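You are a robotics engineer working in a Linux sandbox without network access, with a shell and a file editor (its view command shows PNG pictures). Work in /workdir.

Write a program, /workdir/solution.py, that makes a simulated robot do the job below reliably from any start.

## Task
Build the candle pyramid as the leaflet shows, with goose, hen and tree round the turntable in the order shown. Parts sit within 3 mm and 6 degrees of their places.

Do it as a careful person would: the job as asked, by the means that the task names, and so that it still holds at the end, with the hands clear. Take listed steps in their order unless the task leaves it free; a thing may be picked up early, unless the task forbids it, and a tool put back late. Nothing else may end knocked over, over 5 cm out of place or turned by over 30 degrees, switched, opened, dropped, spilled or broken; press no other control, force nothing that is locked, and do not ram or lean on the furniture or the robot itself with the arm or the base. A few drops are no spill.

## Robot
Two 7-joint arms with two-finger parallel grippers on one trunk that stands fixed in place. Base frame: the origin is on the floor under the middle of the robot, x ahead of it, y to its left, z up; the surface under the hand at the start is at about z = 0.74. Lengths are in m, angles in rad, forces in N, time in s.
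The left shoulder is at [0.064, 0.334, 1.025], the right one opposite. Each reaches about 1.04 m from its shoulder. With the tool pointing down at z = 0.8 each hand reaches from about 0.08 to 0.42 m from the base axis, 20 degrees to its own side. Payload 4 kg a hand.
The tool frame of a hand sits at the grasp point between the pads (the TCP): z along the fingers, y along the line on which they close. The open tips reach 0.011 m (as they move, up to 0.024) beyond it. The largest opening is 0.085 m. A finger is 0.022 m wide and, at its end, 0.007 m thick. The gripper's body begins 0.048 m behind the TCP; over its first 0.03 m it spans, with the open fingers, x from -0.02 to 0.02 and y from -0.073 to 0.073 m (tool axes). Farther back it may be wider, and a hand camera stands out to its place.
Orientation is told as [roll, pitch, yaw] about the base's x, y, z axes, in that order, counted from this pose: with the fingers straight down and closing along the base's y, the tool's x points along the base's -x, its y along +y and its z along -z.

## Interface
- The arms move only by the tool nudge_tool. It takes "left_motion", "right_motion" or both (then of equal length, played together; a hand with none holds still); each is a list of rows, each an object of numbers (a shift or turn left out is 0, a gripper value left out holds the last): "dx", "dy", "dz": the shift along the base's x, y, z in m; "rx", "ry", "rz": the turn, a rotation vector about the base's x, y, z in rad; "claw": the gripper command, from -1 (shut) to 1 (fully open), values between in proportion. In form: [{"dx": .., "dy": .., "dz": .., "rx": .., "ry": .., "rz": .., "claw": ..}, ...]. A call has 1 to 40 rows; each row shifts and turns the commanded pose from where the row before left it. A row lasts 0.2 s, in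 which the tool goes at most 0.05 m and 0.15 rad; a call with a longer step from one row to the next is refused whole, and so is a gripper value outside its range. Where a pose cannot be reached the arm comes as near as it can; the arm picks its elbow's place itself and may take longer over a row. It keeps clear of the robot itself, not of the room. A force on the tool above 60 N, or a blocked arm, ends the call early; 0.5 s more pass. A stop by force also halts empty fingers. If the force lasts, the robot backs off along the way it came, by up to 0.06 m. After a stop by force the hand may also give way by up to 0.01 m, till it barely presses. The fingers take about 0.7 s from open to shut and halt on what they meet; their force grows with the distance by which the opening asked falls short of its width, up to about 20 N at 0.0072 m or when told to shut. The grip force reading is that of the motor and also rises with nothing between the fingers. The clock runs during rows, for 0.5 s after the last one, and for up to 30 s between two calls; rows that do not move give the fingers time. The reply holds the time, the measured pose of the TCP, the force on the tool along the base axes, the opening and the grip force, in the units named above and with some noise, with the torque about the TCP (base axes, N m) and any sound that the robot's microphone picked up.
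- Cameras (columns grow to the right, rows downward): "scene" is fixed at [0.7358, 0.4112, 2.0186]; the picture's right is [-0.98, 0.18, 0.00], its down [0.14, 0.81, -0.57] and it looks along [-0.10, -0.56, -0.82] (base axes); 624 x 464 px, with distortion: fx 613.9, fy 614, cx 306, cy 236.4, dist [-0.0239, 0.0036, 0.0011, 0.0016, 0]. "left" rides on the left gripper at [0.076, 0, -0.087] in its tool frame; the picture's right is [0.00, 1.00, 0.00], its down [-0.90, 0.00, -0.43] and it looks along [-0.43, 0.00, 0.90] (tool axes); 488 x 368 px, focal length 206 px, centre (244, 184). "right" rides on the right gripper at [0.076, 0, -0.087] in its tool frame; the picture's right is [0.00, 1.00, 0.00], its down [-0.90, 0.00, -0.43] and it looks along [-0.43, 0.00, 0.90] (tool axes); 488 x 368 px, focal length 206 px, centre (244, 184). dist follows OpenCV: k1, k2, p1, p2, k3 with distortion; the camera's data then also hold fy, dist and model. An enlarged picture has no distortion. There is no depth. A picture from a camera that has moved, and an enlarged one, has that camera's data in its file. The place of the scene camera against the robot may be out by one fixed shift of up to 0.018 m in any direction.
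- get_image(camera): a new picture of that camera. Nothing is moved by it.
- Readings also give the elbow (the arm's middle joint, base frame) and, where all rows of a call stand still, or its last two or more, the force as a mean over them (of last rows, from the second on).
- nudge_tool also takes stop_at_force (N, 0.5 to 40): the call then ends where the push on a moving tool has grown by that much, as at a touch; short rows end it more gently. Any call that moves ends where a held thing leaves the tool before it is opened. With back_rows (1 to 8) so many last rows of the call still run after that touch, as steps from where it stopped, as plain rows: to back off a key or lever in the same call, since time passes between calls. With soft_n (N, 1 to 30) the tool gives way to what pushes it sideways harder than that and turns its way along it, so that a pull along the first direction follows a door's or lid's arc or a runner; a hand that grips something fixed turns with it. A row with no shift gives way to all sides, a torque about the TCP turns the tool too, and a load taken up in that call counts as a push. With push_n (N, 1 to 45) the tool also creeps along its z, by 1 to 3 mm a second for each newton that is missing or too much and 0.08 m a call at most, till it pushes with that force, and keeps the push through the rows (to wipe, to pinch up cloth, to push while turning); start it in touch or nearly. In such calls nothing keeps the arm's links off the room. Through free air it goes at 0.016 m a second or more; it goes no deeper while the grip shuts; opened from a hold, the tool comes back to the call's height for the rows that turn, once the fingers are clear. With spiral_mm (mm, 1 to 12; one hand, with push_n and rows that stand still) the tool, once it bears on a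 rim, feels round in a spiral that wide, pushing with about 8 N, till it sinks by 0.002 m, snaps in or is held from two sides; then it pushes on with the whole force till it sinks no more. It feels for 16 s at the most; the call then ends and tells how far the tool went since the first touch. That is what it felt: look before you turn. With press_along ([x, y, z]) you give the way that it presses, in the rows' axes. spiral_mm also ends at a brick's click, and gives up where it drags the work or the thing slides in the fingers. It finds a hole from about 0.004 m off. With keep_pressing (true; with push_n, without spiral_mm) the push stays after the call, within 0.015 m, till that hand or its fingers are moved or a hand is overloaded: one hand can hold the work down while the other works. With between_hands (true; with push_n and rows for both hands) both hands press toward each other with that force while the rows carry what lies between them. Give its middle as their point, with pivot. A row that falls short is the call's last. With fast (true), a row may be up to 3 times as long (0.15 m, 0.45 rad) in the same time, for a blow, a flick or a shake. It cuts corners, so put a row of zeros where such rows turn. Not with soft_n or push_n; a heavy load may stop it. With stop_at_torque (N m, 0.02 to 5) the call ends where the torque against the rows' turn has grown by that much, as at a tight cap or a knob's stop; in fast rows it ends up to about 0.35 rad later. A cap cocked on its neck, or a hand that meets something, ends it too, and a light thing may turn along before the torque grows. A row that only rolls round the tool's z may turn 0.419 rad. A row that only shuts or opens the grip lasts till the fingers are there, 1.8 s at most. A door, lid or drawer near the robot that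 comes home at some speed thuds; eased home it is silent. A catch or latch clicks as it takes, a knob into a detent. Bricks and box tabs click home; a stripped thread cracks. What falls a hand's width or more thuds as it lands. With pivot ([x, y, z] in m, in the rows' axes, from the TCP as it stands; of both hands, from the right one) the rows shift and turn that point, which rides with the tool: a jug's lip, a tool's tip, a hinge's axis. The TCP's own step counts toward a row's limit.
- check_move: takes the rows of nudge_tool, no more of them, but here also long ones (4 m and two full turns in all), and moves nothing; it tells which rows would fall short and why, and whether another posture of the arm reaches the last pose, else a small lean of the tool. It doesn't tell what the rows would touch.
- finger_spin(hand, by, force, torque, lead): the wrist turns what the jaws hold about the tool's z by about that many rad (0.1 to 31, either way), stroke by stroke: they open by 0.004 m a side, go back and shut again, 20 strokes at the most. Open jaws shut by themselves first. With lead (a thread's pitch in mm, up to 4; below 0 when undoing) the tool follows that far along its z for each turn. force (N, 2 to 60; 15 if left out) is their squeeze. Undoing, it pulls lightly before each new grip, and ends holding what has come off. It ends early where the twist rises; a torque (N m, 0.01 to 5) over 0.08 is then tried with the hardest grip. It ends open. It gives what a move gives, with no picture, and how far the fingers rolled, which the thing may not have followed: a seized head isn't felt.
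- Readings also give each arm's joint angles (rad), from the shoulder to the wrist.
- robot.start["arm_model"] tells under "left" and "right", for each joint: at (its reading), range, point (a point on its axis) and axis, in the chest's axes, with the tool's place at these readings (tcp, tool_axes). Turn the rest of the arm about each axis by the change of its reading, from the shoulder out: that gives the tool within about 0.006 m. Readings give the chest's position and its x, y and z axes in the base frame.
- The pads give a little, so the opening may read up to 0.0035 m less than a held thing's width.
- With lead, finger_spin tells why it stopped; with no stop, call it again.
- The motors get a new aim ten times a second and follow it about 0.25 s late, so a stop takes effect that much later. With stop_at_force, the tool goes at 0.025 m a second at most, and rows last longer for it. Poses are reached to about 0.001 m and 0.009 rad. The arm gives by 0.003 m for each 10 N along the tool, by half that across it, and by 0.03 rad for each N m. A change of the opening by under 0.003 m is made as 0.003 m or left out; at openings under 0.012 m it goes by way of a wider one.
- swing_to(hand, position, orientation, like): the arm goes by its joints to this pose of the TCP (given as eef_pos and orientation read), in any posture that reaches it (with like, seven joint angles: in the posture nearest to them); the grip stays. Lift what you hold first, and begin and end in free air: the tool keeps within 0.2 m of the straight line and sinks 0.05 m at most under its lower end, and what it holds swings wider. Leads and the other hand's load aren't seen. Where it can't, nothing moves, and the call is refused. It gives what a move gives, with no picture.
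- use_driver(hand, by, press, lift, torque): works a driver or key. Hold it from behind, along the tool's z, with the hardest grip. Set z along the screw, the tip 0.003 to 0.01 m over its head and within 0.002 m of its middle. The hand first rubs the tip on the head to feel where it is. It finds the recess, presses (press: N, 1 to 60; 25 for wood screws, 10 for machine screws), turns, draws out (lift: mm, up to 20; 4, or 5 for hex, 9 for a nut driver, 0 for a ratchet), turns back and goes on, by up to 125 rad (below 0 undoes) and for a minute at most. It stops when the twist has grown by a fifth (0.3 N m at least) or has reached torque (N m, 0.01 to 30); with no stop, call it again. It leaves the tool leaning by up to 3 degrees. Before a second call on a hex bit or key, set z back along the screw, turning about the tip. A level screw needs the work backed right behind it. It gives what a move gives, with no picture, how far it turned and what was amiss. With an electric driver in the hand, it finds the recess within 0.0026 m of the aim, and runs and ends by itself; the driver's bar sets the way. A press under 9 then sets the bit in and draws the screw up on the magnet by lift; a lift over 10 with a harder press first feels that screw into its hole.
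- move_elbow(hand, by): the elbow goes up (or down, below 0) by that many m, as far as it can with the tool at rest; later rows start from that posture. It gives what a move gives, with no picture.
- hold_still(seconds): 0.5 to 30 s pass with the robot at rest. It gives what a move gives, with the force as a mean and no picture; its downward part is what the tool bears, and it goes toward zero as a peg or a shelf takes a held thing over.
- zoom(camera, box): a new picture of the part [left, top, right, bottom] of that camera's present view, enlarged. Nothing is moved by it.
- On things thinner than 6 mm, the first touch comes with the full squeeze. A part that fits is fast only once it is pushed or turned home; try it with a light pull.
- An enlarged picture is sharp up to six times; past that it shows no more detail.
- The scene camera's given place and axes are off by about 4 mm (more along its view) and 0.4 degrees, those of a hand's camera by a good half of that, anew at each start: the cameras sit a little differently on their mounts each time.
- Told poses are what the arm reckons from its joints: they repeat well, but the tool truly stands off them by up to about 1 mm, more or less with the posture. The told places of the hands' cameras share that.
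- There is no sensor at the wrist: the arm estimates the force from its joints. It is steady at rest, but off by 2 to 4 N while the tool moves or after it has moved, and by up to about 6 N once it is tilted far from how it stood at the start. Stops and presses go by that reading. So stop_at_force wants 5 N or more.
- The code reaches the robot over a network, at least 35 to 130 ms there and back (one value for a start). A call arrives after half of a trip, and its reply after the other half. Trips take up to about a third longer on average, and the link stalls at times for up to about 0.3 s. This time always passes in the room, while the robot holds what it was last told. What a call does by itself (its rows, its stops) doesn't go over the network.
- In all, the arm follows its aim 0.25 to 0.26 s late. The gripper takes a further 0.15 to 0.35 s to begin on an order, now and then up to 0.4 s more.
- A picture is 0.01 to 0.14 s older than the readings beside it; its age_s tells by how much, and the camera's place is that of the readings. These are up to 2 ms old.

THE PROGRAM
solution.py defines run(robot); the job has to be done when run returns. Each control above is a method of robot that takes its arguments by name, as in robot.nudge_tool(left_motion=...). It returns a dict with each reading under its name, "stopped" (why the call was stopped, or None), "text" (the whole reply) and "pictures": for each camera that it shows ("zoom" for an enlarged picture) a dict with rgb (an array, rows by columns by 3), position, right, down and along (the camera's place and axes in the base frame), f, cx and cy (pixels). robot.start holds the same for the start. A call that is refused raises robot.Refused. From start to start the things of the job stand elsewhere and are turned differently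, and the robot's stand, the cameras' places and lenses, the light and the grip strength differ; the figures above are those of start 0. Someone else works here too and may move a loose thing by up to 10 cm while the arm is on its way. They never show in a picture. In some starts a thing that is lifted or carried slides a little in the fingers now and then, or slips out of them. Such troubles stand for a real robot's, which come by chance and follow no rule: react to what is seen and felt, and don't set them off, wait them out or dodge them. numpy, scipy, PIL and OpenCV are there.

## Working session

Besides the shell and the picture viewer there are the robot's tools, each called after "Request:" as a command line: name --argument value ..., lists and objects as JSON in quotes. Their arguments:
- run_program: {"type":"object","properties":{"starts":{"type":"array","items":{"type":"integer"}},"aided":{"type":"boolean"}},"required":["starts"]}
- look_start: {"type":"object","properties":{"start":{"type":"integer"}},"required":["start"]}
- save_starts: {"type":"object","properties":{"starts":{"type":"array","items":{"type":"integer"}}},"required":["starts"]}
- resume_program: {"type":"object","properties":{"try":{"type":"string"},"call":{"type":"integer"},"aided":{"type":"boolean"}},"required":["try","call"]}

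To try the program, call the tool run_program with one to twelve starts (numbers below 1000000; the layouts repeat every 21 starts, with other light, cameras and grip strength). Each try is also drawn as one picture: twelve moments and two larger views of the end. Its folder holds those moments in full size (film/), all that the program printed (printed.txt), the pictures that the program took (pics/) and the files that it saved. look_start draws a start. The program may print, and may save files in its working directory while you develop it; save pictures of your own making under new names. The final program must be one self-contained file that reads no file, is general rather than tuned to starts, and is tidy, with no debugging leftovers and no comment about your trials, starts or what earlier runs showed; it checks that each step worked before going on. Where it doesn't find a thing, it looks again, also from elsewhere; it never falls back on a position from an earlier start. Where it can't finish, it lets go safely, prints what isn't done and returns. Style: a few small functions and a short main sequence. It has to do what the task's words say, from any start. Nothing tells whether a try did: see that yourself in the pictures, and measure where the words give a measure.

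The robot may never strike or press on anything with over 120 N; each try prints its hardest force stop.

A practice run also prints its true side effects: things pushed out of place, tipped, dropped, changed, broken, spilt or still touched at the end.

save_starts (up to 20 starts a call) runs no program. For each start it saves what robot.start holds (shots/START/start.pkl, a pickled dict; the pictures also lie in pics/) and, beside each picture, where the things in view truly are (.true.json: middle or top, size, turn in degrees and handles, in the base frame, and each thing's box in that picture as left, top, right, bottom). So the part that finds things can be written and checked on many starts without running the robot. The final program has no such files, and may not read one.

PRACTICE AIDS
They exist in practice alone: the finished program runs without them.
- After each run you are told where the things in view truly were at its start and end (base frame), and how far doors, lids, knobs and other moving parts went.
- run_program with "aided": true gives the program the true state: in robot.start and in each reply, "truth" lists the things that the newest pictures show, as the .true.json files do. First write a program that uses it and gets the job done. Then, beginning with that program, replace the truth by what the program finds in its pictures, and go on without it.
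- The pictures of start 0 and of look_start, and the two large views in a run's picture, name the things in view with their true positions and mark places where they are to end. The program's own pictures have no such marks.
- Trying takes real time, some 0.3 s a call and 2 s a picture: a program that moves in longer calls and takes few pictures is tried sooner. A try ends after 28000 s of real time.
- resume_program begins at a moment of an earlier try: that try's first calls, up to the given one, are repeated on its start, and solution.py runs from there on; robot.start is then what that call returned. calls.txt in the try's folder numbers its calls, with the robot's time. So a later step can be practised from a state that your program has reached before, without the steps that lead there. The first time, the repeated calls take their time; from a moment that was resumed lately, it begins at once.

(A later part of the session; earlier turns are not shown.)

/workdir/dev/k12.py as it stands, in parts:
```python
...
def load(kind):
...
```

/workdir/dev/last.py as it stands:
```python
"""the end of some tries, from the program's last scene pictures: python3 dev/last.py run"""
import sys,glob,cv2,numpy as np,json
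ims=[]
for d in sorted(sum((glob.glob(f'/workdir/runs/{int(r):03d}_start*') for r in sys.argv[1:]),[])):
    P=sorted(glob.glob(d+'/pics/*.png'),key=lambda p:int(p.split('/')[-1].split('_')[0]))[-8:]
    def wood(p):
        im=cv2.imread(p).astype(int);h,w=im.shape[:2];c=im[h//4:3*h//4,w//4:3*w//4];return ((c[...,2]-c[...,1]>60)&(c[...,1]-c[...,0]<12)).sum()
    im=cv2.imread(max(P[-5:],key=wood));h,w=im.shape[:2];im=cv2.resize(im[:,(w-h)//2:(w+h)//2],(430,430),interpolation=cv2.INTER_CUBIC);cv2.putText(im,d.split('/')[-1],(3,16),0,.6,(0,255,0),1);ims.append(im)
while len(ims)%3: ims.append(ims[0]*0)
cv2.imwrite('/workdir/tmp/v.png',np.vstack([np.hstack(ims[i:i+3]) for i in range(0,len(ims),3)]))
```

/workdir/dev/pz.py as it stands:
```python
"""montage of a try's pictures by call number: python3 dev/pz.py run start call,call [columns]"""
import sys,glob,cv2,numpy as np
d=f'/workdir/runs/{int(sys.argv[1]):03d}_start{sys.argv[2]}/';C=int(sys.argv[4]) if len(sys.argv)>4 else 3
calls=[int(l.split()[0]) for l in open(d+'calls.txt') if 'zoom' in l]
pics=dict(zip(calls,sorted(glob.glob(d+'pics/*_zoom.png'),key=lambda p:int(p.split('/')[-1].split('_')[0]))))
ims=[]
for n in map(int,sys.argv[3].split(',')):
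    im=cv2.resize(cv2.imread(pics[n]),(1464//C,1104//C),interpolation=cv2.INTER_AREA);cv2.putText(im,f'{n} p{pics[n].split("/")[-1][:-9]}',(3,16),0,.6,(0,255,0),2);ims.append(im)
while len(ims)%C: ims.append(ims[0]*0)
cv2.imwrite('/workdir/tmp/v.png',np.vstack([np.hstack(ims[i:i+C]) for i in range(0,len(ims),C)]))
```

View /workdir/tmp/v.png

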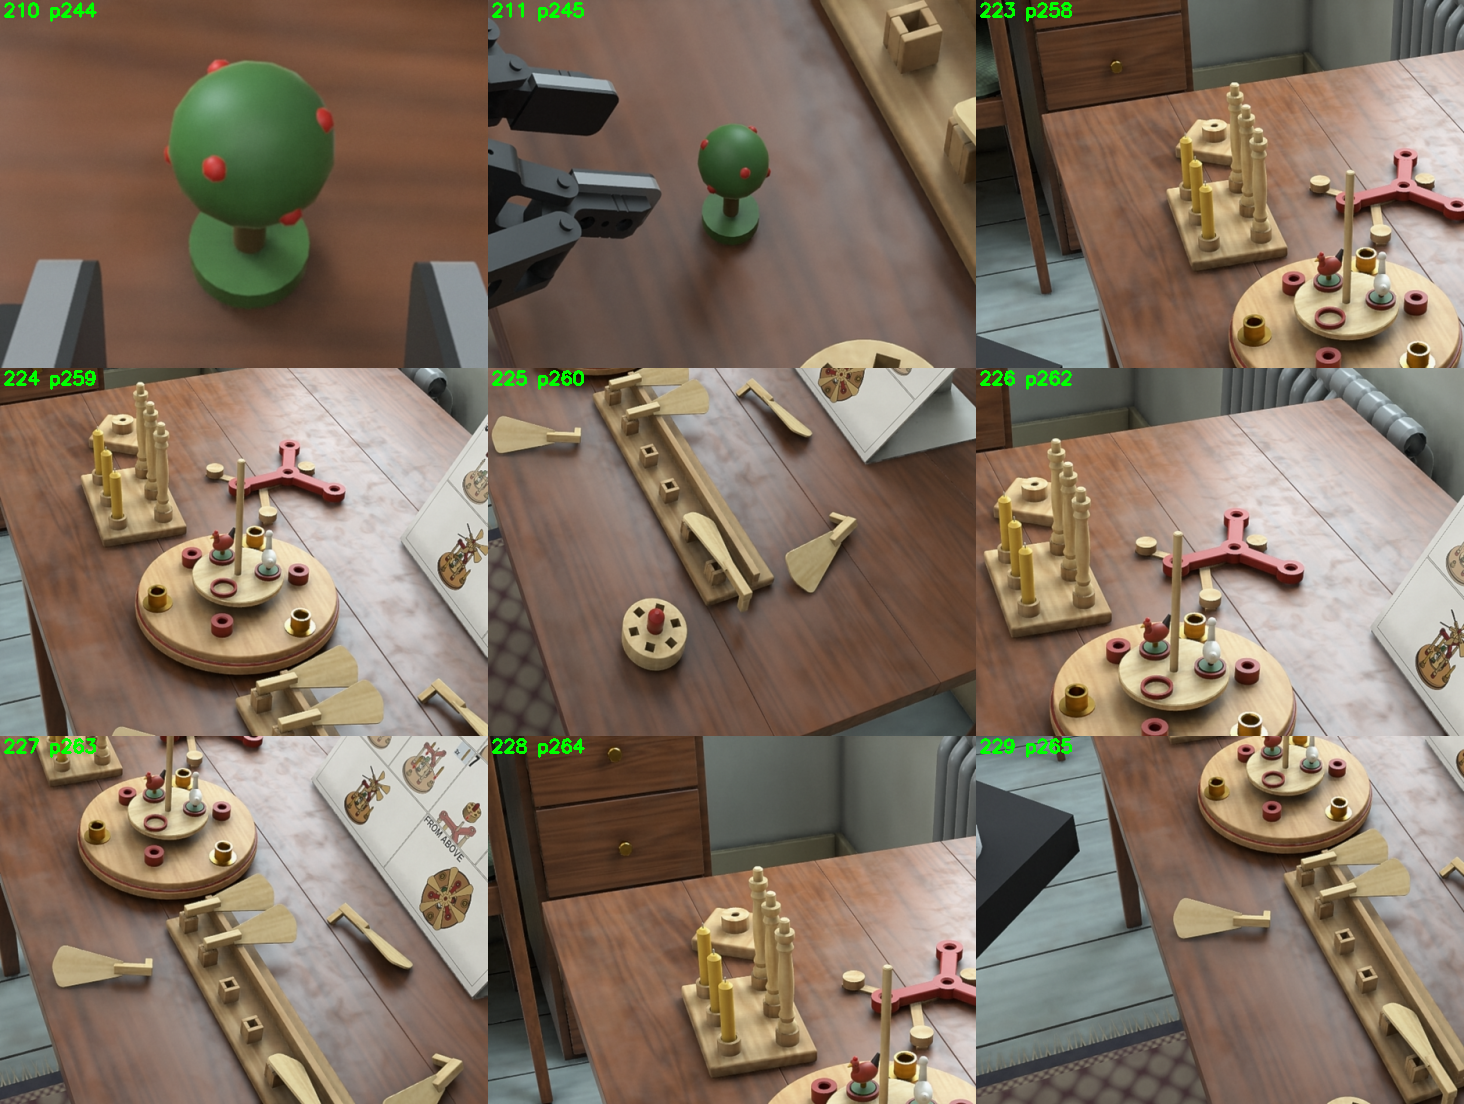

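```bash
cd /workdir; export OPENBLAS_NUM_THREADS=1; ls runs/032_start119/pics | awk -F_ '$1>=245 && $1<=258' | grep png; python3 - <<'E'
import glob,cv2,numpy as np,json
d='runs/032_start119/pics/'
P=[p for p in sorted(glob.glob(d+'*.png')) if 246<=int(p.split('/')[-1].split('_')[0])<=257]
ims=[]
for p in P:
    im=cv2.resize(cv2.imread(p),(366,276));cv2.putText(im,p.split('/')[-1],(3,16),0,.5,(0,255,0),1);ims.append(im)
    try:
        j=json.load(open(p[:-4]+'.json'));print(p, np.round(j['position'],3), np.round(j['along'],2))
    except Exception as e: print(p,e)
while len(ims)%4: ims.append(ims[0]*0)
cv2.imwrite('tmp/v.png',np.vstack([np.hstack(ims[i:i+4]) for i in range(0,len(ims),4)]))
E
cat src/j_rig.py
```

```text
245_zoom.png
258_zoom.png


# ---------------------------------------------------------------- moving and looking

SHORT = "it fell short"


class Trouble(Exception):
    """A step did not go as planned."""


class Refusal(Trouble):
    """The robot would not make a move, or not all of it."""


class Rig:
    """The robot, and the things known to be round it."""

    def __init__(self, robot):
        self.robot, self.table, self.things = robot, Table(), []
        self.headroom, self.leads, self.part, self.setbacks = 0.0, [], None, 0
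        self.arms = [Arm(robot.start, side) for side in ("left", "right")]
        self.scene = Camera("scene", 12 * MM, 0.5 * DEG)
        self.lenses = {name: dict(picture) for name, picture in robot.start["pictures"].items()}

    def call(self, control, **arguments):
        try:
            reply = getattr(self.robot, control)(**arguments)
        except self.robot.Refused as refusal:
            raise Refusal(f"{control} was refused: {refusal}") from None
        for arm in self.arms:
            if f"{arm.side}_eef_pos" in reply:
                arm.read(reply)
        for arm in self.arms:
            if (thing := arm.held) and (arm.opening < SHUT or "left the tool" in (reply.get("stopped") or "")):
                arm.aim = arm.T
                arm.read(self.robot.nudge_tool(**{f"{arm.side}_motion": [{"claw": -1}]}))
                if arm.opening < SHUT:
                    arm.held = None
                    if not self.other(arm).held:
                        self.forget(thing)
                        raise Trouble(f"the {thing.kind} slipped out of the {arm.side} hand")
        return reply

    def forget(self, thing):
        """Give up the belief in a thing's pose, and in what stood on it; its place is where to look first."""
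        for rider in self.riders(thing):
            self.forget(rider)
        self.things.remove(thing)
        self.leads.append(np.r_[thing.T[:2, 3], self.table.height + 0.02])

    def riders(self, anchor):
        return [thing for thing in self.things if thing.seat and thing.seat.anchor is anchor]

    def place(self, thing, T):
        """Believe a thing to be at T, with all that stands on it."""
        for rider in self.riders(thing):
            self.place(rider, T @ inv(thing.T) @ rider.T)
        thing.T = T
        for arm in self.arms:
            if arm.held is thing:
                arm.grip = inv(arm.T) @ T

    def holder(self):
        return next((arm for arm in self.arms if arm.held), None)

    def other(self, arm):
        return self.arms[arm is self.arms[0]]

    def clouds(self, without=()):
        return [apply(t.T, t.shape.skin[:, :3]) for t in self.things if t not in without]

    def body(self, arm, space=None):
        """The arm as it is now, in this space or else among everything as it is now."""
        space = space or Space(self.table.height + self.headroom, self.clouds([arm.held]) + [self.other(arm).cloud()])
        if arm.held:
            return Body(arm, space, load=apply(arm.grip, arm.held.shape.skin[:, :3]), table=self.table)
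        return Body(arm, space)

    def swing(self, arm, path):
        for start, goal in zip([arm.q] + path, path):
            self.stride(arm, start, goal)

    def stride(self, arm, start, goal, gently=True):
        """Go from one posture to another, in swings that the robot accepts and that keep the tool near a straight line."""
        if gently and arm.jolts(start, goal):
            return self.ease(arm, start, goal)
        tools = arm.forward(np.linspace(start, goal, 21))[0]
        way, T = tools[:, :3, 3], tools[-1]
        try:
            if norm(way - np.linspace(way[0], way[-1], 21)).max() > 0.15 or way[:, 2].min() < way[[0, -1], 2].min() - 0.03:
                raise Refusal("the way bends too much")
            stopped = self.swing_to(arm, goal, T)
        except Refusal:
            self.note("refused")
            if abs(goal - start).max() > 0.25:
                self.stride(arm, start, (start + goal) / 2, gently)
                return self.stride(arm, (start + goal) / 2, goal, gently)
            if (stopped := self.slide(arm, T, pace=0.02)) == SHORT:
                raise
        if stopped:
            raise Trouble(f"the {arm.side} arm was stopped on its way: {stopped}")

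    def ease(self, arm, start, goal):
        """Take the tool slowly along a swing's way, and then bring the elbow round to its place."""
        stopped = self.slide(arm, *arm.forward(np.linspace(start, goal, 6)[1:])[0], pace=0.02)
        self.note("eased", stopped, abs(goal - start).max(), abs(goal - arm.q).max())
        if stopped not in (None, SHORT):
            raise Trouble(f"the {arm.side} arm was stopped on its way: {stopped}")
        if stopped or abs(goal - arm.q).max() > 0.15:
            self.stride(arm, arm.q, goal, gently=False)

    def swing_to(self, arm, q, T):
        """Make one swing, and wait for the arm to settle if it ends off its goal; returns why it was stopped, if it was."""
        angles = Rotation.from_matrix(T[:3, :3] @ TOOL_DOWN).as_euler("xyz")
        stopped = self.call("swing_to", hand=arm.side, position=T[:3, 3].tolist(), orientation=angles.tolist(),
                            like=q.tolist())["stopped"]
        arm.aim = arm.T if stopped else T
        if norm(gap(arm.T, arm.aim)[:3]) > 2 * MM:
            self.note("unsettled", gap(arm.T, T))
            self.call("hold_still", seconds=1)
        return stopped

    def slide(self, arm, *goals, opening=None, pace=0.03, **options):
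        """Move the tool through these poses in straight lines; returns why it was stopped, if it was."""
        rows, poses = [], (arm.aim,) + goals
        for start, goal in zip(poses, goals):
            step = gap(start, goal)
            count = int(max(norm(step[:3]) / pace, norm(step[3:]) / (4 * pace))) + 1
            rows += [dict(zip(("dx", "dy", "dz", "rx", "ry", "rz"), (step / count).tolist())) for _ in range(count)]
        if opening is not None:
            rows = rows or [{}]
            rows[0]["claw"] = float(np.clip(2 * opening / FULL_OPENING - 1, -1, 1))
        for first in range(0, len(rows), 40):
            stopped = self.call("nudge_tool", **{f"{arm.side}_motion": rows[first:first + 40]}, **options)["stopped"]
            if stopped:
                break
        if not stopped and norm(gap(arm.T, poses[-1])[:3]) > 5 * MM:
            stopped = SHORT
        arm.aim = arm.T if stopped else poses[-1]
        return stopped

    def frame(self, arm):
        """The whole view that a hand's camera (or, with no arm, the scene's) has now, without its picture."""
        camera = arm.camera if arm else self.scene
        view = View(self.lenses[camera.name], camera)
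        view.told = arm.T @ HAND_CAMERA if arm else view.told
        return view

    def snap(self, arm, points=None):
        """A picture from a hand's camera or the scene's, enlarged to frame these points."""
        whole = self.frame(arm)
        low, high = np.zeros(2), whole.size.astype(float)
        if points is not None:
            pixels = np.clip(whole.project(points)[0], 0, whole.size)
            half = whole.size / 2 * np.clip((np.ptp(pixels, axis=0) / whole.size).max(), 1 / 6, 1)
            middle = np.clip((pixels.min(0) + pixels.max(0)) / 2, half, whole.size - half)
            low, high = middle - half, middle + half
        reply = self.call("zoom", camera=whole.camera.name, box=np.r_[low, high].round(1).tolist())
        return View(reply["pictures"]["zoom"], whole.camera, body_of(self.arms), points is not None)

    def pictures(self, thing, points, arms):
        """Pictures of these points by the scene's camera and those arms' that have some of a thing in sight."""
        marks, views = apply(thing.T, probes_of(thing.kind)[0][0][:40]), []
        for arm in (*arms, None):
            whole, others = self.frame(arm), [t for t in self.things if t is not thing]
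            seen = whole.shows(whole.project(marks)[0]) & in_sight(whole.T[:3, 3], marks, others, body_of(self.arms))
            views += [self.snap(arm, points)] if seen.mean() > 0.15 else []
        return views

    def evidence(self, views):
        return Evidence(views, self.things, self.table)

    def note(self, *_):
        pass

    def in_the_way(self, arm, cloud, room=ARMS_ROOM):
        return self.body(arm, Space(-1, [cloud])).gap(arm.q[None], room + MM)[0] < room

    def go(self, arm, goal, onward=(), meeting=False, swept=()):
        """Swing an arm to a posture; unless they meet, the other makes way for that, the onward ones and swept clouds."""
        other, taken = self.other(arm), np.vstack([arm.cloud(q) for q in (goal, *onward)] + list(swept))
        path = None if not meeting and self.in_the_way(other, taken) else self.body(arm).path(arm.q, goal)
        if not path and not meeting:
            self.park(other, taken)
            path = not self.in_the_way(other, taken, ARMS_ROOM / 3) and self.body(arm).path(arm.q, goal)
        if not path:
            raise Trouble(f"no way was found for the {arm.side} arm")
        self.swing(arm, path)

    def hiding(self, arm, q):
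        """What share of the workplace an arm hides from the scene's camera in each of these postures."""
        eye, along = (np.array(self.lenses["scene"][key]) for key in ("position", "along"))
        middle = self.things[0].T[:3, 3] if self.things else eye + along * (TABLE - eye[2]) / along[2]
        marks = [polar(radius, np.arange(0, 360, 36), z) for radius, z in ((0.08, 0), (0.08, 0.2), (0.25, 0), (0.45, 0))]
        return crossing(eye, middle + np.vstack(marks), *arm.balls(q)[:2]).any(2).mean(1)

    def travel(self, arm, tools, costs=0.0, taken=None, shyness=0.0):
        """Take the tool to the best of these poses that is clear of the taken space; False if it can get to none."""
        body = self.body(arm)
        q, cost = arm.postures(tools)
        cost = cost + np.reshape(costs, (-1, 1)) + 0.4 * abs(q - arm.q).max(-1)
        order = np.argsort(cost, axis=None)[:min(2400, np.isfinite(cost).sum())]
        if shyness:
            order = order[np.argsort(cost.flat[order] + shyness * self.hiding(arm, q.reshape(-1, 7)[order]))]
        kept = self.body(arm, Space(-1, [self.other(arm).cloud() if taken is None else taken]))
        tries = 0
        for batch in np.array_split(order, len(order) // 24 + 1) if len(order) else ():
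            goals, ok = arm.follow(q.reshape(-1, 7)[batch], tools[batch // q.shape[1]])
            ok &= (body.room(goals) > TRAVEL_ROOM) & (kept.gap(goals, ARMS_ROOM + MM) > ARMS_ROOM)
            if ok.any():
                with contextlib.suppress(Refusal):
                    if path := body.path(arm.q, goals[ok][0]):
                        self.swing(arm, path)
                        return True
                if (tries := tries + 1) > 3:
                    break
        return False

    def park(self, arm, taken=None):
        """Take an arm to where it hides little from the scene's camera: back and up, or with a load over the table."""
        places = arm.shoulder + polar(0.36, np.sign(arm.shoulder[1]) * np.arange(-40, 101, 20), 0.1)
        if arm.held:
            places = self.table.cells(arm.shoulder, 0.9, 0.1, [0.2])
            places = places[self.table.margin(places) > 0.1]
        turns = pose(turn=np.outer((0, -0.6), Y))[:, None] @ yawed(np.arange(0, 360, 30) * DEG)
        tools = pose(places[:, None, None], axes=turns[..., :3, :3] @ TOOL_DOWN).reshape(-1, 4, 4)
        eye, along = (np.array(self.lenses["scene"][key]) for key in ("position", "along"))
        ways = unit((self.things[0].T[:3, 3] - eye) if self.things else along)
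        aside = np.arccos(unit(tools[:, :3, 3] - 0.15 * tools[:, :3, 2] - eye) @ ways)
        return self.travel(arm, tools, 8 * np.maximum(0.55 - aside, 0), taken, shyness=12)

    def park_both(self):
        """Park both arms; one that the other hemmed in gets a second turn."""
        for arm in [arm for arm in self.arms if not self.park(arm)]:
            self.park(arm)

    def meeting(self, giver, tool, width):
        """Postures in which the giver holds its part out and the other hand stands off a grasp of it."""
        taker = self.other(giver)
        places = self.table.cells(giver.shoulder, 0.95, 0.02, np.arange(0.1, 0.37, 0.02))
        odds = (0.001 + np.clip(self.table.margin(places), 0, 0.14)) ** 2 * (1e-6 + (norm(places - taker.shoulder) < 0.95))
        places = CHANCE.choice(places, 6000, p=odds / odds.sum())
        parts = pose(places, axes=Rotation.random(len(places), CHANCE).as_matrix())
        tools = [parts @ inv(giver.grip), parts @ tool]
        options = [arm.postures(T) for arm, T in zip((giver, taker), tools)]
        costs = [cost + 0.2 * abs(q - arm.q).max(-1) for arm, (q, cost) in zip((giver, taker), options)]
        total = costs[0].min(1) + costs[1].min(1) + 4 * (places[:, 2] - self.table.height)
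        total += 20 * np.maximum(0.14 - self.table.margin(places), 0)
        space = Space(self.table.height, self.clouds([giver.held]))
        load = apply(giver.grip, giver.held.shape.skin[:, :3])
        bodies = Body(giver, space, load=load), Body(taker, space, width + GRIP_PLAY)
        for i in np.argsort(total)[:min(300, np.isfinite(total).sum())]:
            found = [arm.follow(q[i, cost[i].argmin()], backed(T[i], (0, 1)))
                     for arm, (q, _), cost, T in zip((giver, taker), options, costs, tools)]
            if all(ok.all() and body.room(q).min() > TRAVEL_ROOM for body, (q, ok) in zip(bodies, found)):
                (a, radii), (b, _) = (arm.balls(q[:1])[:2] for arm, (q, _) in zip((giver, taker), found))
                if (norm(a[0, :18, None] - b[0]) - radii[:18, None] - radii).min() > 0.03:
                    return found[0][0][0], found[1][0]
        raise Trouble(f"no place was found to pass the {giver.held.kind} from hand to hand")


def viewpoints(target, distance, ways, raised=15):
    """Tool poses whose camera sees the target from these directions, a little above the picture's middle."""
    ways = unit(np.atleast_2d(ways))
    across = unit(np.cross(Z, ways) + 1e-6 * Y)
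    eyes = pose(target + distance * ways, axes=np.stack([across, np.cross(across, ways), -ways], -1))
    rolls = yawed(np.arange(0, 360, 30) * DEG) @ pose(turn=-raised * DEG * X) @ inv(HAND_CAMERA)
    return (eyes[:, None] @ rolls).reshape(-1, 4, 4)


def bearing(azimuth, elevation):
    return polar(np.cos(np.multiply(elevation, DEG)), azimuth, np.sin(np.multiply(elevation, DEG)))Traceback (most recent call last):
  File "<stdin>", line 11, in <module>
    return _nx.concatenate(arrs, 0, dtype=dtype, casting=casting)
           ~~~~~~~~~~~~~~~^^^^^^^^^^^^^^^^^^^^^^^^^^^^^^^^^^^^^^^
ValueError: need at least one array to concatenate
```

View /workdir/tmp/v.png

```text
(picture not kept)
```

```bash
cd /workdir; export OPENBLAS_NUM_THREADS=1; sed -n '150,276p' src/l_survey.py; tail -32 runs/032_start118/calls.txt | awk '{printf "%s:%s ", $1,$4}'; echo; L=$(grep zoom runs/032_start118/calls.txt | tail -6 | awk '{print $1}' | paste -sd,); python3 dev/pz.py 32 118 $L 3; sed -n '1,60p' src/h_path.py
```

```text
            align_scene(base, scene)
            rig.things.append(base)
            return close + [scene] + wide
        for arm in rig.arms:
            arm.camera.fix = np.eye(4)
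            if look_from(rig, arm, polar(0.75, azimuth, TABLE), 0):
                wide.append(rig.snap(arm))
            rig.park(arm)
    raise Trouble("the pyramid's base was not found")


def survey(rig):
    """Find the table, the leaflet and all of the kit, keeping high above them meanwhile."""
    rig.headroom = HEADROOM
    rig.park_both()
    views = find_base(rig)
    wide, centre = [view for view in views if not view.enlarged], rig.things[0].T[:3, 3]
    rig.table.height = centre[2]
    rig.things.append(find_leaflet(rig.evidence(wide), centre))
    rig.table.trace(rig.evidence(wide), centre)
    search(rig, views, spots(rig, wide) or [centre], 0.3)


def belied(rig, thing, views):
    """Whether pictures from afar cast doubt on a thing's place."""
    views = views_of(thing, views)
    if match(thing, views, rig.things, 1.5 * MM)[1] < 0.35:
        return False
    trial = Thing(thing.kind, thing.T)
    fit([trial], views, [LOOSE], [t for t in rig.things if t is not thing], 5 * MM)
    rig.note("doubted", thing, match(thing, views, rig.things, 1.5 * MM), trial, gap(thing.T, trial.T))
    return trial.match < SURE or not within(gap(thing.T, trial.T), 4, 8)


def follow_base(rig, views):
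    """Find the base again after it was shifted, and all that stands on it with it."""
    base, others = rig.things[0], [t for t in rig.things[1:] if not t.seat]
    found = find("base", Evidence(views, others, rig.table), base.T[:3, 3], 0.25)
    rig.note("base", found, views, gap(base.T, found.T))
    if found.match > SURE:
        rig.place(base, min(found.T @ yawed(np.arange(3) * 120 * DEG), key=lambda T: norm(gap(base.T, T)[3:])))


def follow_turntable(rig, turntable, views):
    """Find the turntable again after it may have spun by any angle; it does not take the hub along."""
    before, worth = turntable.T, []
    figures, hubs = ([(t, t.T) for t in rig.riders(turntable) if (t.kind == "hub") is wanted] for wanted in (False, True))
    follow_spin(rig, turntable, views, anyhow=bool(figures))
    poses = [before, *turntable.T @ yawed(np.arange(3) * 120 * DEG)]
    if figures:
        turns = about(before, np.arange(-180, 180, 2) * DEG)
        colours = Evidence(views, [t for t in rig.things if t.kind in ("yoke", "column")], rig.table)
        poses.append(turns[sum(colours.score(t.kind, turns @ T) for t, T in figures).argmax()] @ before)
    for T in poses:
        rig.place(turntable, T)
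        worth.append(sum(likeness(rig, thing, views) for thing in [turntable] + [t for t, _ in figures]))
    rig.note("riders", turntable, worth, gap(before, np.array(poses))[:, 5] / DEG)
    rig.place(turntable, poses[np.argmax(worth - np.minimum(0.6 * abs(gap(before, np.array(poses))[:, 5]), 0.15))])
    for hub, T in hubs:
        rig.place(hub, T)


def follow_hub(rig, hub, views):
    """Find the hub again after it may have spun by any angle: first its holes, then which of them have a vane."""
    follow_spin(rig, hub, views)
    if (vanes := rig.riders(hub)) and locate(rig, hub, views, PLAY["hub"]):
        turns, others = about(hub.T, np.arange(6) * 60 * DEG), [t for t in rig.things if t not in vanes]
        six = [Thing("vane", T) for T in turns @ vanes[0].seat.rest(vanes[0].T)]
        taken = np.array([np.argmin([norm((vane.T - t.T)[:3, 3]) for t in six]) for vane in vanes])
        for trial in six:
            fit([trial], views, [0.7 * LOOSE], others + [t for t in six if t is not trial])
        seen = np.array([trial.match - trial.mismatch for trial in six])
        turn = max(range(6), key=lambda k: seen[(taken + k) % 6].sum() - 0.3 * bool(k))
        rig.note("vanes", hub, seen.round(2), taken, turn)
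        rig.place(hub, turns[turn] @ hub.T)


def follow_rotor(rig, rotor, views):
    (follow_hub if rotor.kind == "hub" else follow_turntable)(rig, rotor, views)


def recheck(rig, thing, views):
    """Fit a doubted thing to close pictures. If it is in plain sight and they do not show it, it is forgotten."""
    views, seat, kept = views_of(thing, views), thing.seat, kept_in(rig, thing)
    hidden = sum(match(thing, views, rig.things)) < 0.6
    if not hidden and locate(rig, thing, views, LOOSE if thing.kind in FITS else FLAT) and (seat or thing.match > SURE - 0.04):
        if seat and not within(gap(seat.rest(thing.T), thing.T), 7, 15):
            for rider in rig.riders(thing):
                rig.forget(rider)
            thing.seat = None
    elif thing.kind == "base":
        follow_base(rig, views)
    elif not hidden:
        rig.forget(thing)
    for part in kept:
        if thing not in rig.things or part not in kept_in(rig, thing):
            rig.forget(part)


def puzzling(rig, thing):
    """Whether a loose part had better be found afresh: it has failed again and again, or may be in its seat after all."""
    loose = thing.kind in FITS and not thing.seat
    return loose and (thing.failures > 1 or rig.setbacks > 1 and any(s.grips(thing) for s in free_seats(rig, thing.kind)))


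def review(rig):
    """Check that every thing is where it is believed to be: from afar, then closely; look for those that are not."""
    rig.park_both()
    standing = [t for t in rig.things if t.kind != "leaflet" and all(t is not arm.held for arm in rig.arms)]
    standing.sort(key=lambda t: STEPS.index(t.kind) if t.kind in STEPS else -1)
    middles = {t: apply(t.T, t.shape.middle[None])[0] for t in standing}
    views = [rig.snap(None, place + 0.2 * BALL) for place in patches(np.array(list(middles.values())), 0.13)]
    rotors = [t for t in standing if t.kind in ROTORS and t.seat]
    for rotor in rotors:
        follow_rotor(rig, rotor, views_of(rotor, views))
    if doubted := [t for t in standing if belied(rig, t, views)]:
        views = inspect(rig, patches(np.array([middles[t] for t in doubted]), 0.14))
    for thing in standing:
        if thing in rig.things and thing in rotors and set([thing] + rig.riders(thing)) & set(doubted):
            follow_rotor(rig, thing, views_of(thing, views))
        if thing in rig.things and thing in doubted:
            recheck(rig, thing, views)
        elif thing in rig.things and puzzling(rig, thing):
            rig.forget(thing)
    rig.note("review", views, missing(rig))
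    if rig.leads or set(missing(rig)) & set(STEPS):
        search(rig, views, patches(np.array(rig.leads or [rig.things[0].T[:3, 3]]), 0.12), 0.25)
691:swing_to 692:swing_to 693:zoom 694:zoom 695:zoom 696:swing_to 697:swing_to 698:swing_to 699:zoom 700:zoom 701:zoom 702:nudge_tool 703:zoom 704:zoom 705:zoom 706:nudge_tool 707:zoom 708:zoom 709:zoom 710:nudge_tool 711:nudge_tool 712:nudge_tool 713:zoom 714:zoom 715:zoom 716:swing_to 717:swing_to 718:zoom 719:zoom 720:zoom 721:zoom 722:zoom 


# ---------------------------------------------------------------- free space and paths

LEVERS = np.array([0.8, 0.8, 0.5, 0.6, 0.3, 0.33, 0.1])     # about how far a joint's turn of 1 rad takes the hand


class Space:
    """What an arm has to keep clear of: the table's top and a cloud of points."""

    def __init__(self, table, clouds):
        self.table, self.tree = table, cKDTree(np.vstack(clouds), balanced_tree=False)

    def clearance(self, points, radii=0.0, limit=0.03):
        """The least room round each set of points (or balls), counted up to limit."""
        far = self.tree.query(points, distance_upper_bound=limit + np.max(radii))[0]
        return np.minimum((np.minimum(far, points[..., 2] - self.table) - radii).min(-1), limit)

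    def between_fingers(self, tool, width, margin):
        """Whether anything lies in the space that the fingers sweep as they shut to this width."""
        half = np.array([0.011, (width + GRIP_PLAY) / 2 + 0.007, 0.02])
        middle = tool @ pose((finger_tip(width) - half[2]) * Z)
        near = self.tree.data[self.tree.query_ball_point(middle[:3, 3], norm(half + 2 * MM))]
        return (abs(apply(inv(middle), near)) < half + margin).all(1).any()


class Body:
    """An arm with a given opening and load, thinned out for checking paths."""

    def __init__(self, arm, space, opening=None, load=None, table=None):
        self.arm, self.space, self.table = arm, space, table
        points = arm.hand(opening).skin[:, :3]
        if load is not None:
            points = np.vstack([points, load])
        self.points = points[np.unique(np.round(points / 0.012), axis=0, return_index=True)[1]]

    def gap(self, q, limit=0.03):
        """The least room between the arm and the space's contents in each posture, counted up to limit."""
        middles, radii, tool = self.arm.balls(q)
        return np.minimum(self.space.clearance(middles, radii, limit),
                          self.space.clearance(apply(tool, self.points), 4 * MM, limit))

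    def room(self, q):
        return np.minimum(self.gap(q), self.arm.mount_room(*self.arm.balls(q)[:2]))

    def waypoints(self, ends):
        """Postures drawn back from either end, the same with the other end's wrist, and blends of them."""
        steps = [[0, 0, 0.04], [0, 0, 0.1], [0, 0, 0.18], [-0.05, 0, 0.04], [-0.1, 0, 0.1], [-0.15, 0, 0.2]]
        nodes = []
        for q, far, T in zip(ends, ends[::-1], self.arm.forward(ends)[0]):
            out = unit((T[:3, 3] - self.arm.shoulder) * [1, 1, 0])
            tools = np.vstack([pose(np.array(steps) @ [out, np.cross(Z, out), Z]) @ T, T @ pose(np.outer((-0.04, -0.1), Z))])
            drawn, ok = self.arm.follow(q, tools)
            drawn = np.vstack([drawn[ok], q - np.outer((0.2, 0.45, 0.8), np.eye(7)[1])])
            nodes += [drawn, np.where(np.arange(7) < 4, drawn, far)]
        nodes = np.vstack(nodes)
        a, b = CHANCE.choice(nodes, (2, 50))
        blends = a + CHANCE.random((50, 1)) * (b - a) + CHANCE.normal(size=a.shape) * CHANCE.uniform(0, 0.4, (50, 1))
        return np.vstack([nodes, blends])
```

View /workdir/tmp/v.png

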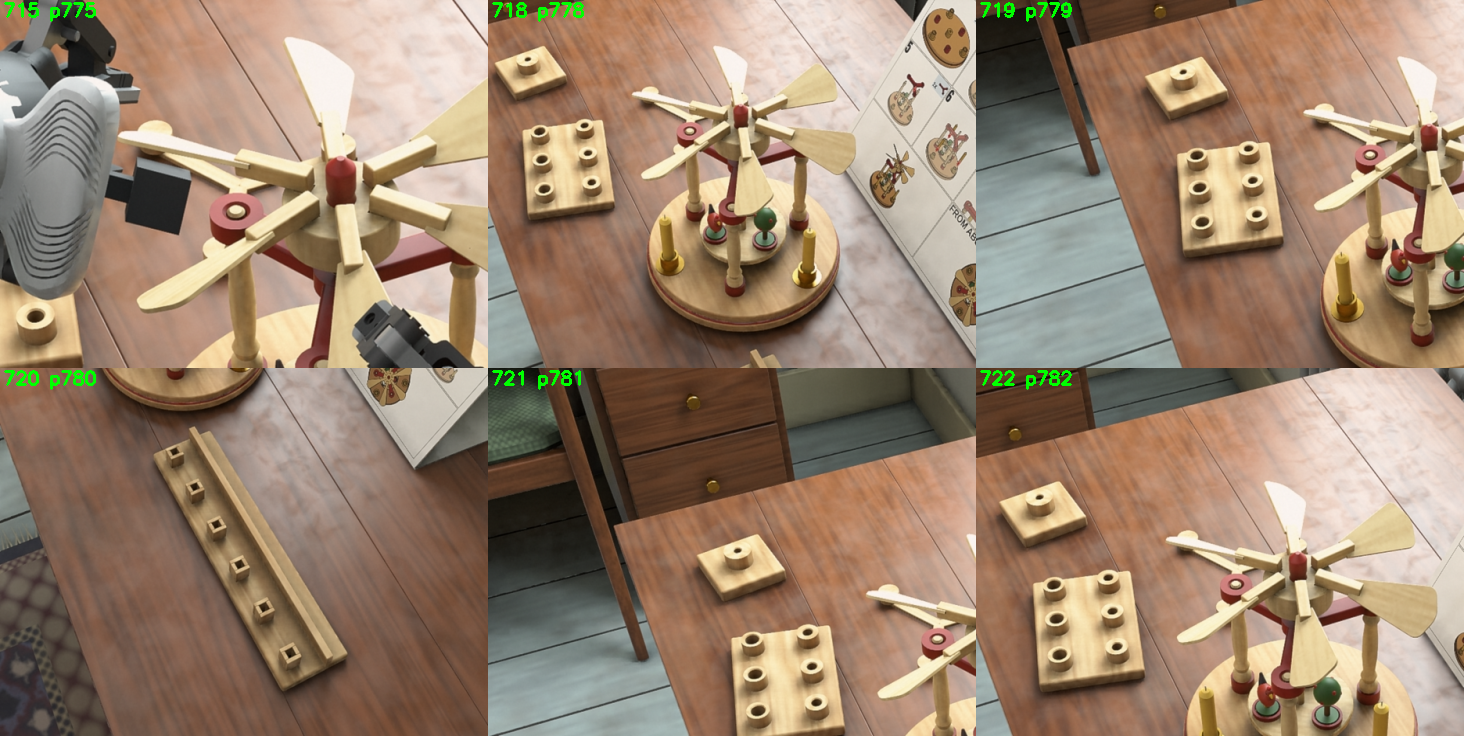

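Request:
run_program --starts '[120,121,124,125,126]'

```text
start 120: the program ran to its end; ended at 1104 s after 790 calls; force stops 0; side effects: none; picture: runs/033_start120/film.png
truly, at the start (base frame, m): pyramid base middle [0.704, 0.108, 0.764], turned -82.0 degrees; turned column middle [0.609, 0.418, 0.82], turned -80.0 degrees; pyramid candle middle [0.549, 0.408, 0.791], turned -80.0 degrees; turned column middle [0.618, 0.364, 0.82], turned -80.0 degrees; pyramid candle middle [0.559, 0.353, 0.791], turned -80.0 degrees; turned column middle [0.628, 0.31, 0.82], turned -80.0 degrees; pyramid candle middle [0.569, 0.299, 0.791], turned -80.0 degrees; pyramid turntable middle [0.537, 0.624, 0.819], turned 121.0 degrees; wooden goose middle [0.555, -0.165, 0.765], turned 173.0 degrees; wooden hen middle [0.615, -0.147, 0.759], turned -24.0 degrees; wooden apple tree middle [0.53, -0.267, 0.765], turned -132.0 degrees; pyramid yoke middle [0.799, 0.436, 0.749], turned 166.0 degrees; vane hub middle [0.577, -0.37, 0.767], turned -163.0 degrees; pyramid vane middle [0.879, -0.151, 0.751], turned 82.0 degrees; pyramid vane middle [0.895, 0.023, 0.751], turned -130.0 degrees; pyramid vane middle [0.753, -0.176, 0.772], turned -1.0 degrees
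truly, at the end (base frame, m): pyramid base middle [0.704, 0.108, 0.764], turned -82.0 degrees; turned column middle [0.658, 0.167, 0.837], turned -82.0 degrees; pyramid candle middle [0.761, 0.034, 0.809], turned -96.0 degrees; turned column middle [0.676, 0.04, 0.837], turned -20.0 degrees; pyramid candle middle [0.611, 0.095, 0.809], turned -145.0 degrees; turned column middle [0.777, 0.119, 0.837], turned -124.0 degrees; pyramid candle middle [0.739, 0.195, 0.809], turned -107.0 degrees; pyramid turntable middle [0.703, 0.108, 0.853], turned -54.0 degrees; wooden goose middle [0.701, 0.142, 0.818], turned -173.0 degrees; wooden hen middle [0.674, 0.089, 0.812], turned -55.0 degrees; wooden apple tree middle [0.734, 0.094, 0.818], turned 109.0 degrees; pyramid yoke middle [0.696, 0.091, 0.895], turned 158.0 degrees; vane hub middle [0.703, 0.108, 0.946], turned 118.0 degrees; pyramid vane middle [0.742, 0.169, 0.944], turned 58.0 degrees; pyramid vane middle [0.664, 0.047, 0.944], turned -123.0 degrees; pyramid vane middle [0.776, 0.106, 0.944], turned -2.0 degrees
The pyramid is built.

start 121: the program ran to its end; ended at 1079 s after 756 calls; force stops 0; side effects: none; picture: runs/033_start121/film.png
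truly, at the start (base frame, m): pyramid base middle [0.473, 0.721, 0.764], turned -133.0 degrees; turned column middle [0.245, 0.712, 0.82], turned -53.0 degrees; pyramid candle middle [0.197, 0.676, 0.791], turned -53.0 degrees; turned column middle [0.278, 0.668, 0.82], turned -53.0 degrees; pyramid candle middle [0.23, 0.632, 0.791], turned -53.0 degrees; turned column middle [0.311, 0.624, 0.82], turned -53.0 degrees; pyramid candle middle [0.263, 0.588, 0.791], turned -53.0 degrees; pyramid turntable middle [0.049, 0.837, 0.819], turned -18.0 degrees; wooden goose middle [0.435, 0.488, 0.765], turned 69.0 degrees; wooden hen middle [0.651, 0.236, 0.759], turned 132.0 degrees; wooden apple tree middle [0.394, 0.52, 0.765], turned -152.0 degrees; pyramid yoke middle [0.326, 0.917, 0.751], turned 54.0 degrees; vane hub middle [0.705, 0.184, 0.767], turned -95.0 degrees; pyramid vane middle [0.692, 0.612, 0.751], turned -100.0 degrees; pyramid vane middle [0.633, 0.506, 0.772], turned 54.0 degrees; pyramid vane middle [0.651, 0.365, 0.751], turned 106.0 degrees
truly, at the end (base frame, m): pyramid base middle [0.473, 0.721, 0.764], turned -133.0 degrees; turned column middle [0.49, 0.793, 0.837], turned -49.0 degrees; pyramid candle middle [0.405, 0.785, 0.809], turned -88.0 degrees; turned column middle [0.402, 0.7, 0.837], turned -5.0 degrees; pyramid candle middle [0.564, 0.748, 0.809], turned -53.0 degrees; turned column middle [0.527, 0.67, 0.837], turned 62.0 degrees; pyramid candle middle [0.451, 0.629, 0.809], turned -89.0 degrees; pyramid turntable middle [0.473, 0.721, 0.853], turned -103.0 degrees; wooden goose middle [0.481, 0.688, 0.818], turned 17.0 degrees; wooden hen middle [0.497, 0.745, 0.812], turned 137.0 degrees; wooden apple tree middle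 [0.44, 0.728, 0.818], turned -103.0 degrees; pyramid yoke middle [0.455, 0.715, 0.895], turned 106.0 degrees; vane hub middle [0.473, 0.721, 0.946], turned 57.0 degrees; pyramid vane middle [0.506, 0.657, 0.944], turned -63.0 degrees; pyramid vane middle [0.512, 0.782, 0.944], turned 57.0 degrees; pyramid vane middle [0.545, 0.717, 0.944], turned -3.0 degrees
The pyramid is built.

start 124: the program ran to its end; ended at 1115 s after 782 calls; force stops 0; side effects: none; picture: runs/033_start124/film.png
truly, at the start (base frame, m): pyramid base middle [0.654, 0.089, 0.764], turned 1.0 degrees; turned column middle [0.612, 0.388, 0.82], turned -68.0 degrees; pyramid candle middle [0.557, 0.365, 0.791], turned -68.0 degrees; turned column middle [0.633, 0.336, 0.82], turned -68.0 degrees; pyramid candle middle [0.577, 0.314, 0.791], turned -68.0 degrees; turned column middle [0.653, 0.285, 0.82], turned -68.0 degrees; pyramid candle middle [0.597, 0.263, 0.791], turned -68.0 degrees; pyramid turntable middle [0.652, 0.615, 0.822], turned 165.0 degrees; wooden goose middle [0.648, -0.221, 0.765], turned 4.0 degrees; wooden hen middle [0.852, -0.109, 0.759], turned 96.0 degrees; wooden apple tree middle [0.649, -0.298, 0.765], turned 12.0 degrees; pyramid yoke middle [0.879, 0.375, 0.756], turned 147.0 degrees; vane hub middle [0.566, -0.391, 0.767], turned 48.0 degrees; pyramid vane middle [0.626, -0.13, 0.751], turned -98.0 degrees; pyramid vane middle [0.88, -0.021, 0.751], turned -137.0 degrees; pyramid vane middle [0.528, -0.153, 0.751], turned 55.0 degrees
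truly, at the end (base frame, m): pyramid base middle [0.654, 0.089, 0.764], turned 1.0 degrees; turned column middle [0.591, 0.05, 0.837], turned -75.0 degrees; pyramid candle middle [0.734, 0.138, 0.809], turned 135.0 degrees; turned column middle [0.652, 0.163, 0.837], turned -75.0 degrees; pyramid candle middle [0.572, 0.134, 0.809], turned -113.0 degrees; turned column middle [0.719, 0.054, 0.837], turned 32.0 degrees; pyramid candle middle [0.657, -0.005, 0.809], turned -102.0 degrees; pyramid turntable middle [0.655, 0.089, 0.853], turned 84.0 degrees; wooden goose middle [0.633, 0.062, 0.818], turned -37.0 degrees; wooden hen middle [0.688, 0.083, 0.812], turned 84.0 degrees; wooden apple tree middle [0.641, 0.12, 0.818], turned 25.0 degrees; pyramid yoke middle [0.639, 0.079, 0.895], turned 121.0 degrees; vane hub middle [0.654, 0.089, 0.946], turned 63.0 degrees; pyramid vane middle [0.621, 0.025, 0.944], turned -117.0 degrees; pyramid vane middle [0.726, 0.093, 0.944], turned 3.0 degrees; pyramid vane middle [0.615, 0.15, 0.944], turned 123.0 degrees
The pyramid is built.

start 125: the program ran to its end; ended at 977 s after 726 calls; force stops 0; side effects: none; picture: runs/033_start125/film.png
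truly, at the start (base frame, m): pyramid base middle [0.687, 0.051, 0.764], turned -85.0 degrees; turned column middle [0.643, 0.34, 0.82], turned -88.0 degrees; pyramid candle middle [0.583, 0.339, 0.791], turned -88.0 degrees; turned column middle [0.645, 0.285, 0.82], turned -88.0 degrees; pyramid candle middle [0.585, 0.284, 0.791], turned -88.0 degrees; turned column middle [0.646, 0.23, 0.82], turned -88.0 degrees; pyramid candle middle [0.586, 0.229, 0.791], turned -88.0 degrees; pyramid turntable middle [0.636, 0.566, 0.822], turned -155.0 degrees; wooden goose middle [0.554, -0.125, 0.765], turned -166.0 degrees; wooden hen middle [0.615, -0.16, 0.759], turned -77.0 degrees; wooden apple tree middle [0.595, -0.417, 0.765], turned 121.0 degrees; pyramid yoke middle [0.807, 0.351, 0.755], turned 33.0 degrees; vane hub middle [0.594, -0.299, 0.767], turned -173.0 degrees; pyramid vane middle [0.763, -0.116, 0.772], turned 1.0 degrees; pyramid vane middle [0.76, -0.206, 0.766], turned -2.0 degrees; pyramid vane middle [0.872, -0.281, 0.751], turned -118.0 degrees
truly, at the end (base frame, m): pyramid base middle [0.687, 0.051, 0.764], turned -85.0 degrees; turned column middle [0.644, 0.111, 0.837], turned -111.0 degrees; pyramid candle middle [0.727, 0.136, 0.809], turned -113.0 degrees; turned column middle [0.761, 0.057, 0.837], turned -67.0 degrees; pyramid candle middle [0.594, 0.042, 0.809], turned -54.0 degrees; turned column middle [0.657, -0.017, 0.837], turned -37.0 degrees; pyramid candle middle [0.741, -0.026, 0.809], turned -40.0 degrees; pyramid turntable middle [0.687, 0.051, 0.853], turned 91.0 degrees; wooden goose middle [0.72, 0.05, 0.818], turned 91.0 degrees; wooden hen middle [0.671, 0.081, 0.812], turned -149.0 degrees; wooden apple tree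 middle [0.671, 0.021, 0.818], turned 52.0 degrees; pyramid yoke middle [0.676, 0.066, 0.895], turned 35.0 degrees; vane hub middle [0.687, 0.051, 0.946], turned 114.0 degrees; pyramid vane middle [0.717, -0.015, 0.944], turned -66.0 degrees; pyramid vane middle [0.645, -0.008, 0.944], turned -126.0 degrees; pyramid vane middle [0.658, 0.117, 0.944], turned 114.0 degrees
The pyramid is built.

start 126: the program ran to its end; ended at 1112 s after 743 calls; force stops 0; side effects: none; picture: runs/033_start126/film.png
truly, at the start (base frame, m): pyramid base middle [0.651, -0.438, 0.764], turned -135.0 degrees; turned column middle [0.807, -0.207, 0.82], turned -145.0 degrees; pyramid candle middle [0.773, -0.158, 0.791], turned -145.0 degrees; turned column middle [0.762, -0.239, 0.82], turned -145.0 degrees; pyramid candle middle [0.728, -0.19, 0.791], turned -145.0 degrees; turned column middle [0.718, -0.271, 0.82], turned -145.0 degrees; pyramid candle middle [0.683, -0.222, 0.791], turned -145.0 degrees; pyramid turntable middle [0.775, -0.058, 0.824], turned 57.0 degrees; wooden goose middle [0.602, -0.255, 0.765], turned -17.0 degrees; wooden hen middle [0.374, -0.461, 0.759], turned -136.0 degrees; wooden apple tree middle [0.456, -0.474, 0.765], turned -94.0 degrees; pyramid yoke middle [0.988, -0.32, 0.747], turned -60.0 degrees; vane hub middle [0.296, -0.545, 0.767], turned -100.0 degrees; pyramid vane middle [0.579, -0.609, 0.753], turned 117.0 degrees; pyramid vane middle [0.697, -0.627, 0.751], turned 29.0 degrees; pyramid vane middle [0.24, -0.654, 0.751], turned -154.0 degrees
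truly, at the end (base frame, m): pyramid base middle [0.651, -0.438, 0.764], turned -135.0 degrees; turned column middle [0.703, -0.491, 0.837], turned -61.0 degrees; pyramid candle middle [0.741, -0.414, 0.809], turned 170.0 degrees; turned column middle [0.67, -0.367, 0.837], turned 166.0 degrees; pyramid candle middle [0.626, -0.529, 0.809], turned -151.0 degrees; turned column middle [0.579, -0.458, 0.837], turned -179.0 degrees; pyramid candle middle [0.584, -0.372, 0.809], turned -169.0 degrees; pyramid turntable middle [0.651, -0.438, 0.853], turned -52.0 degrees; wooden goose middle [0.624, -0.457, 0.818], turned -51.0 degrees; wooden hen middle [0.682, -0.452, 0.812], turned 68.0 degrees; wooden apple tree middle [0.646, -0.405, 0.818], turned -53.0 degrees; pyramid yoke middle [0.664, -0.451, 0.895], turned -135.0 degrees; vane hub middle [0.65, -0.438, 0.946], turned -59.0 degrees; pyramid vane middle [0.723, -0.437, 0.944], turned 1.0 degrees; pyramid vane middle [0.616, -0.502, 0.944], turned -119.0 degrees; pyramid vane middle [0.685, -0.375, 0.944], turned 61.0 degrees
The pyramid is built.
```

```bash
cd /workdir; export OPENBLAS_NUM_THREADS=1; python3 dev/last.py 33; tail -n 5 runs/033_start*/printed.txt; cmp solution.py tmp/final_v3.py && echo same
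```

```text
==> runs/033_start120/printed.txt <==
The pyramid is built.

==> runs/033_start121/printed.txt <==
The pyramid is built.

==> runs/033_start124/printed.txt <==
The pyramid is built.

==> runs/033_start125/printed.txt <==
The pyramid is built.

==> runs/033_start126/printed.txt <==
The pyramid is built.
same
```

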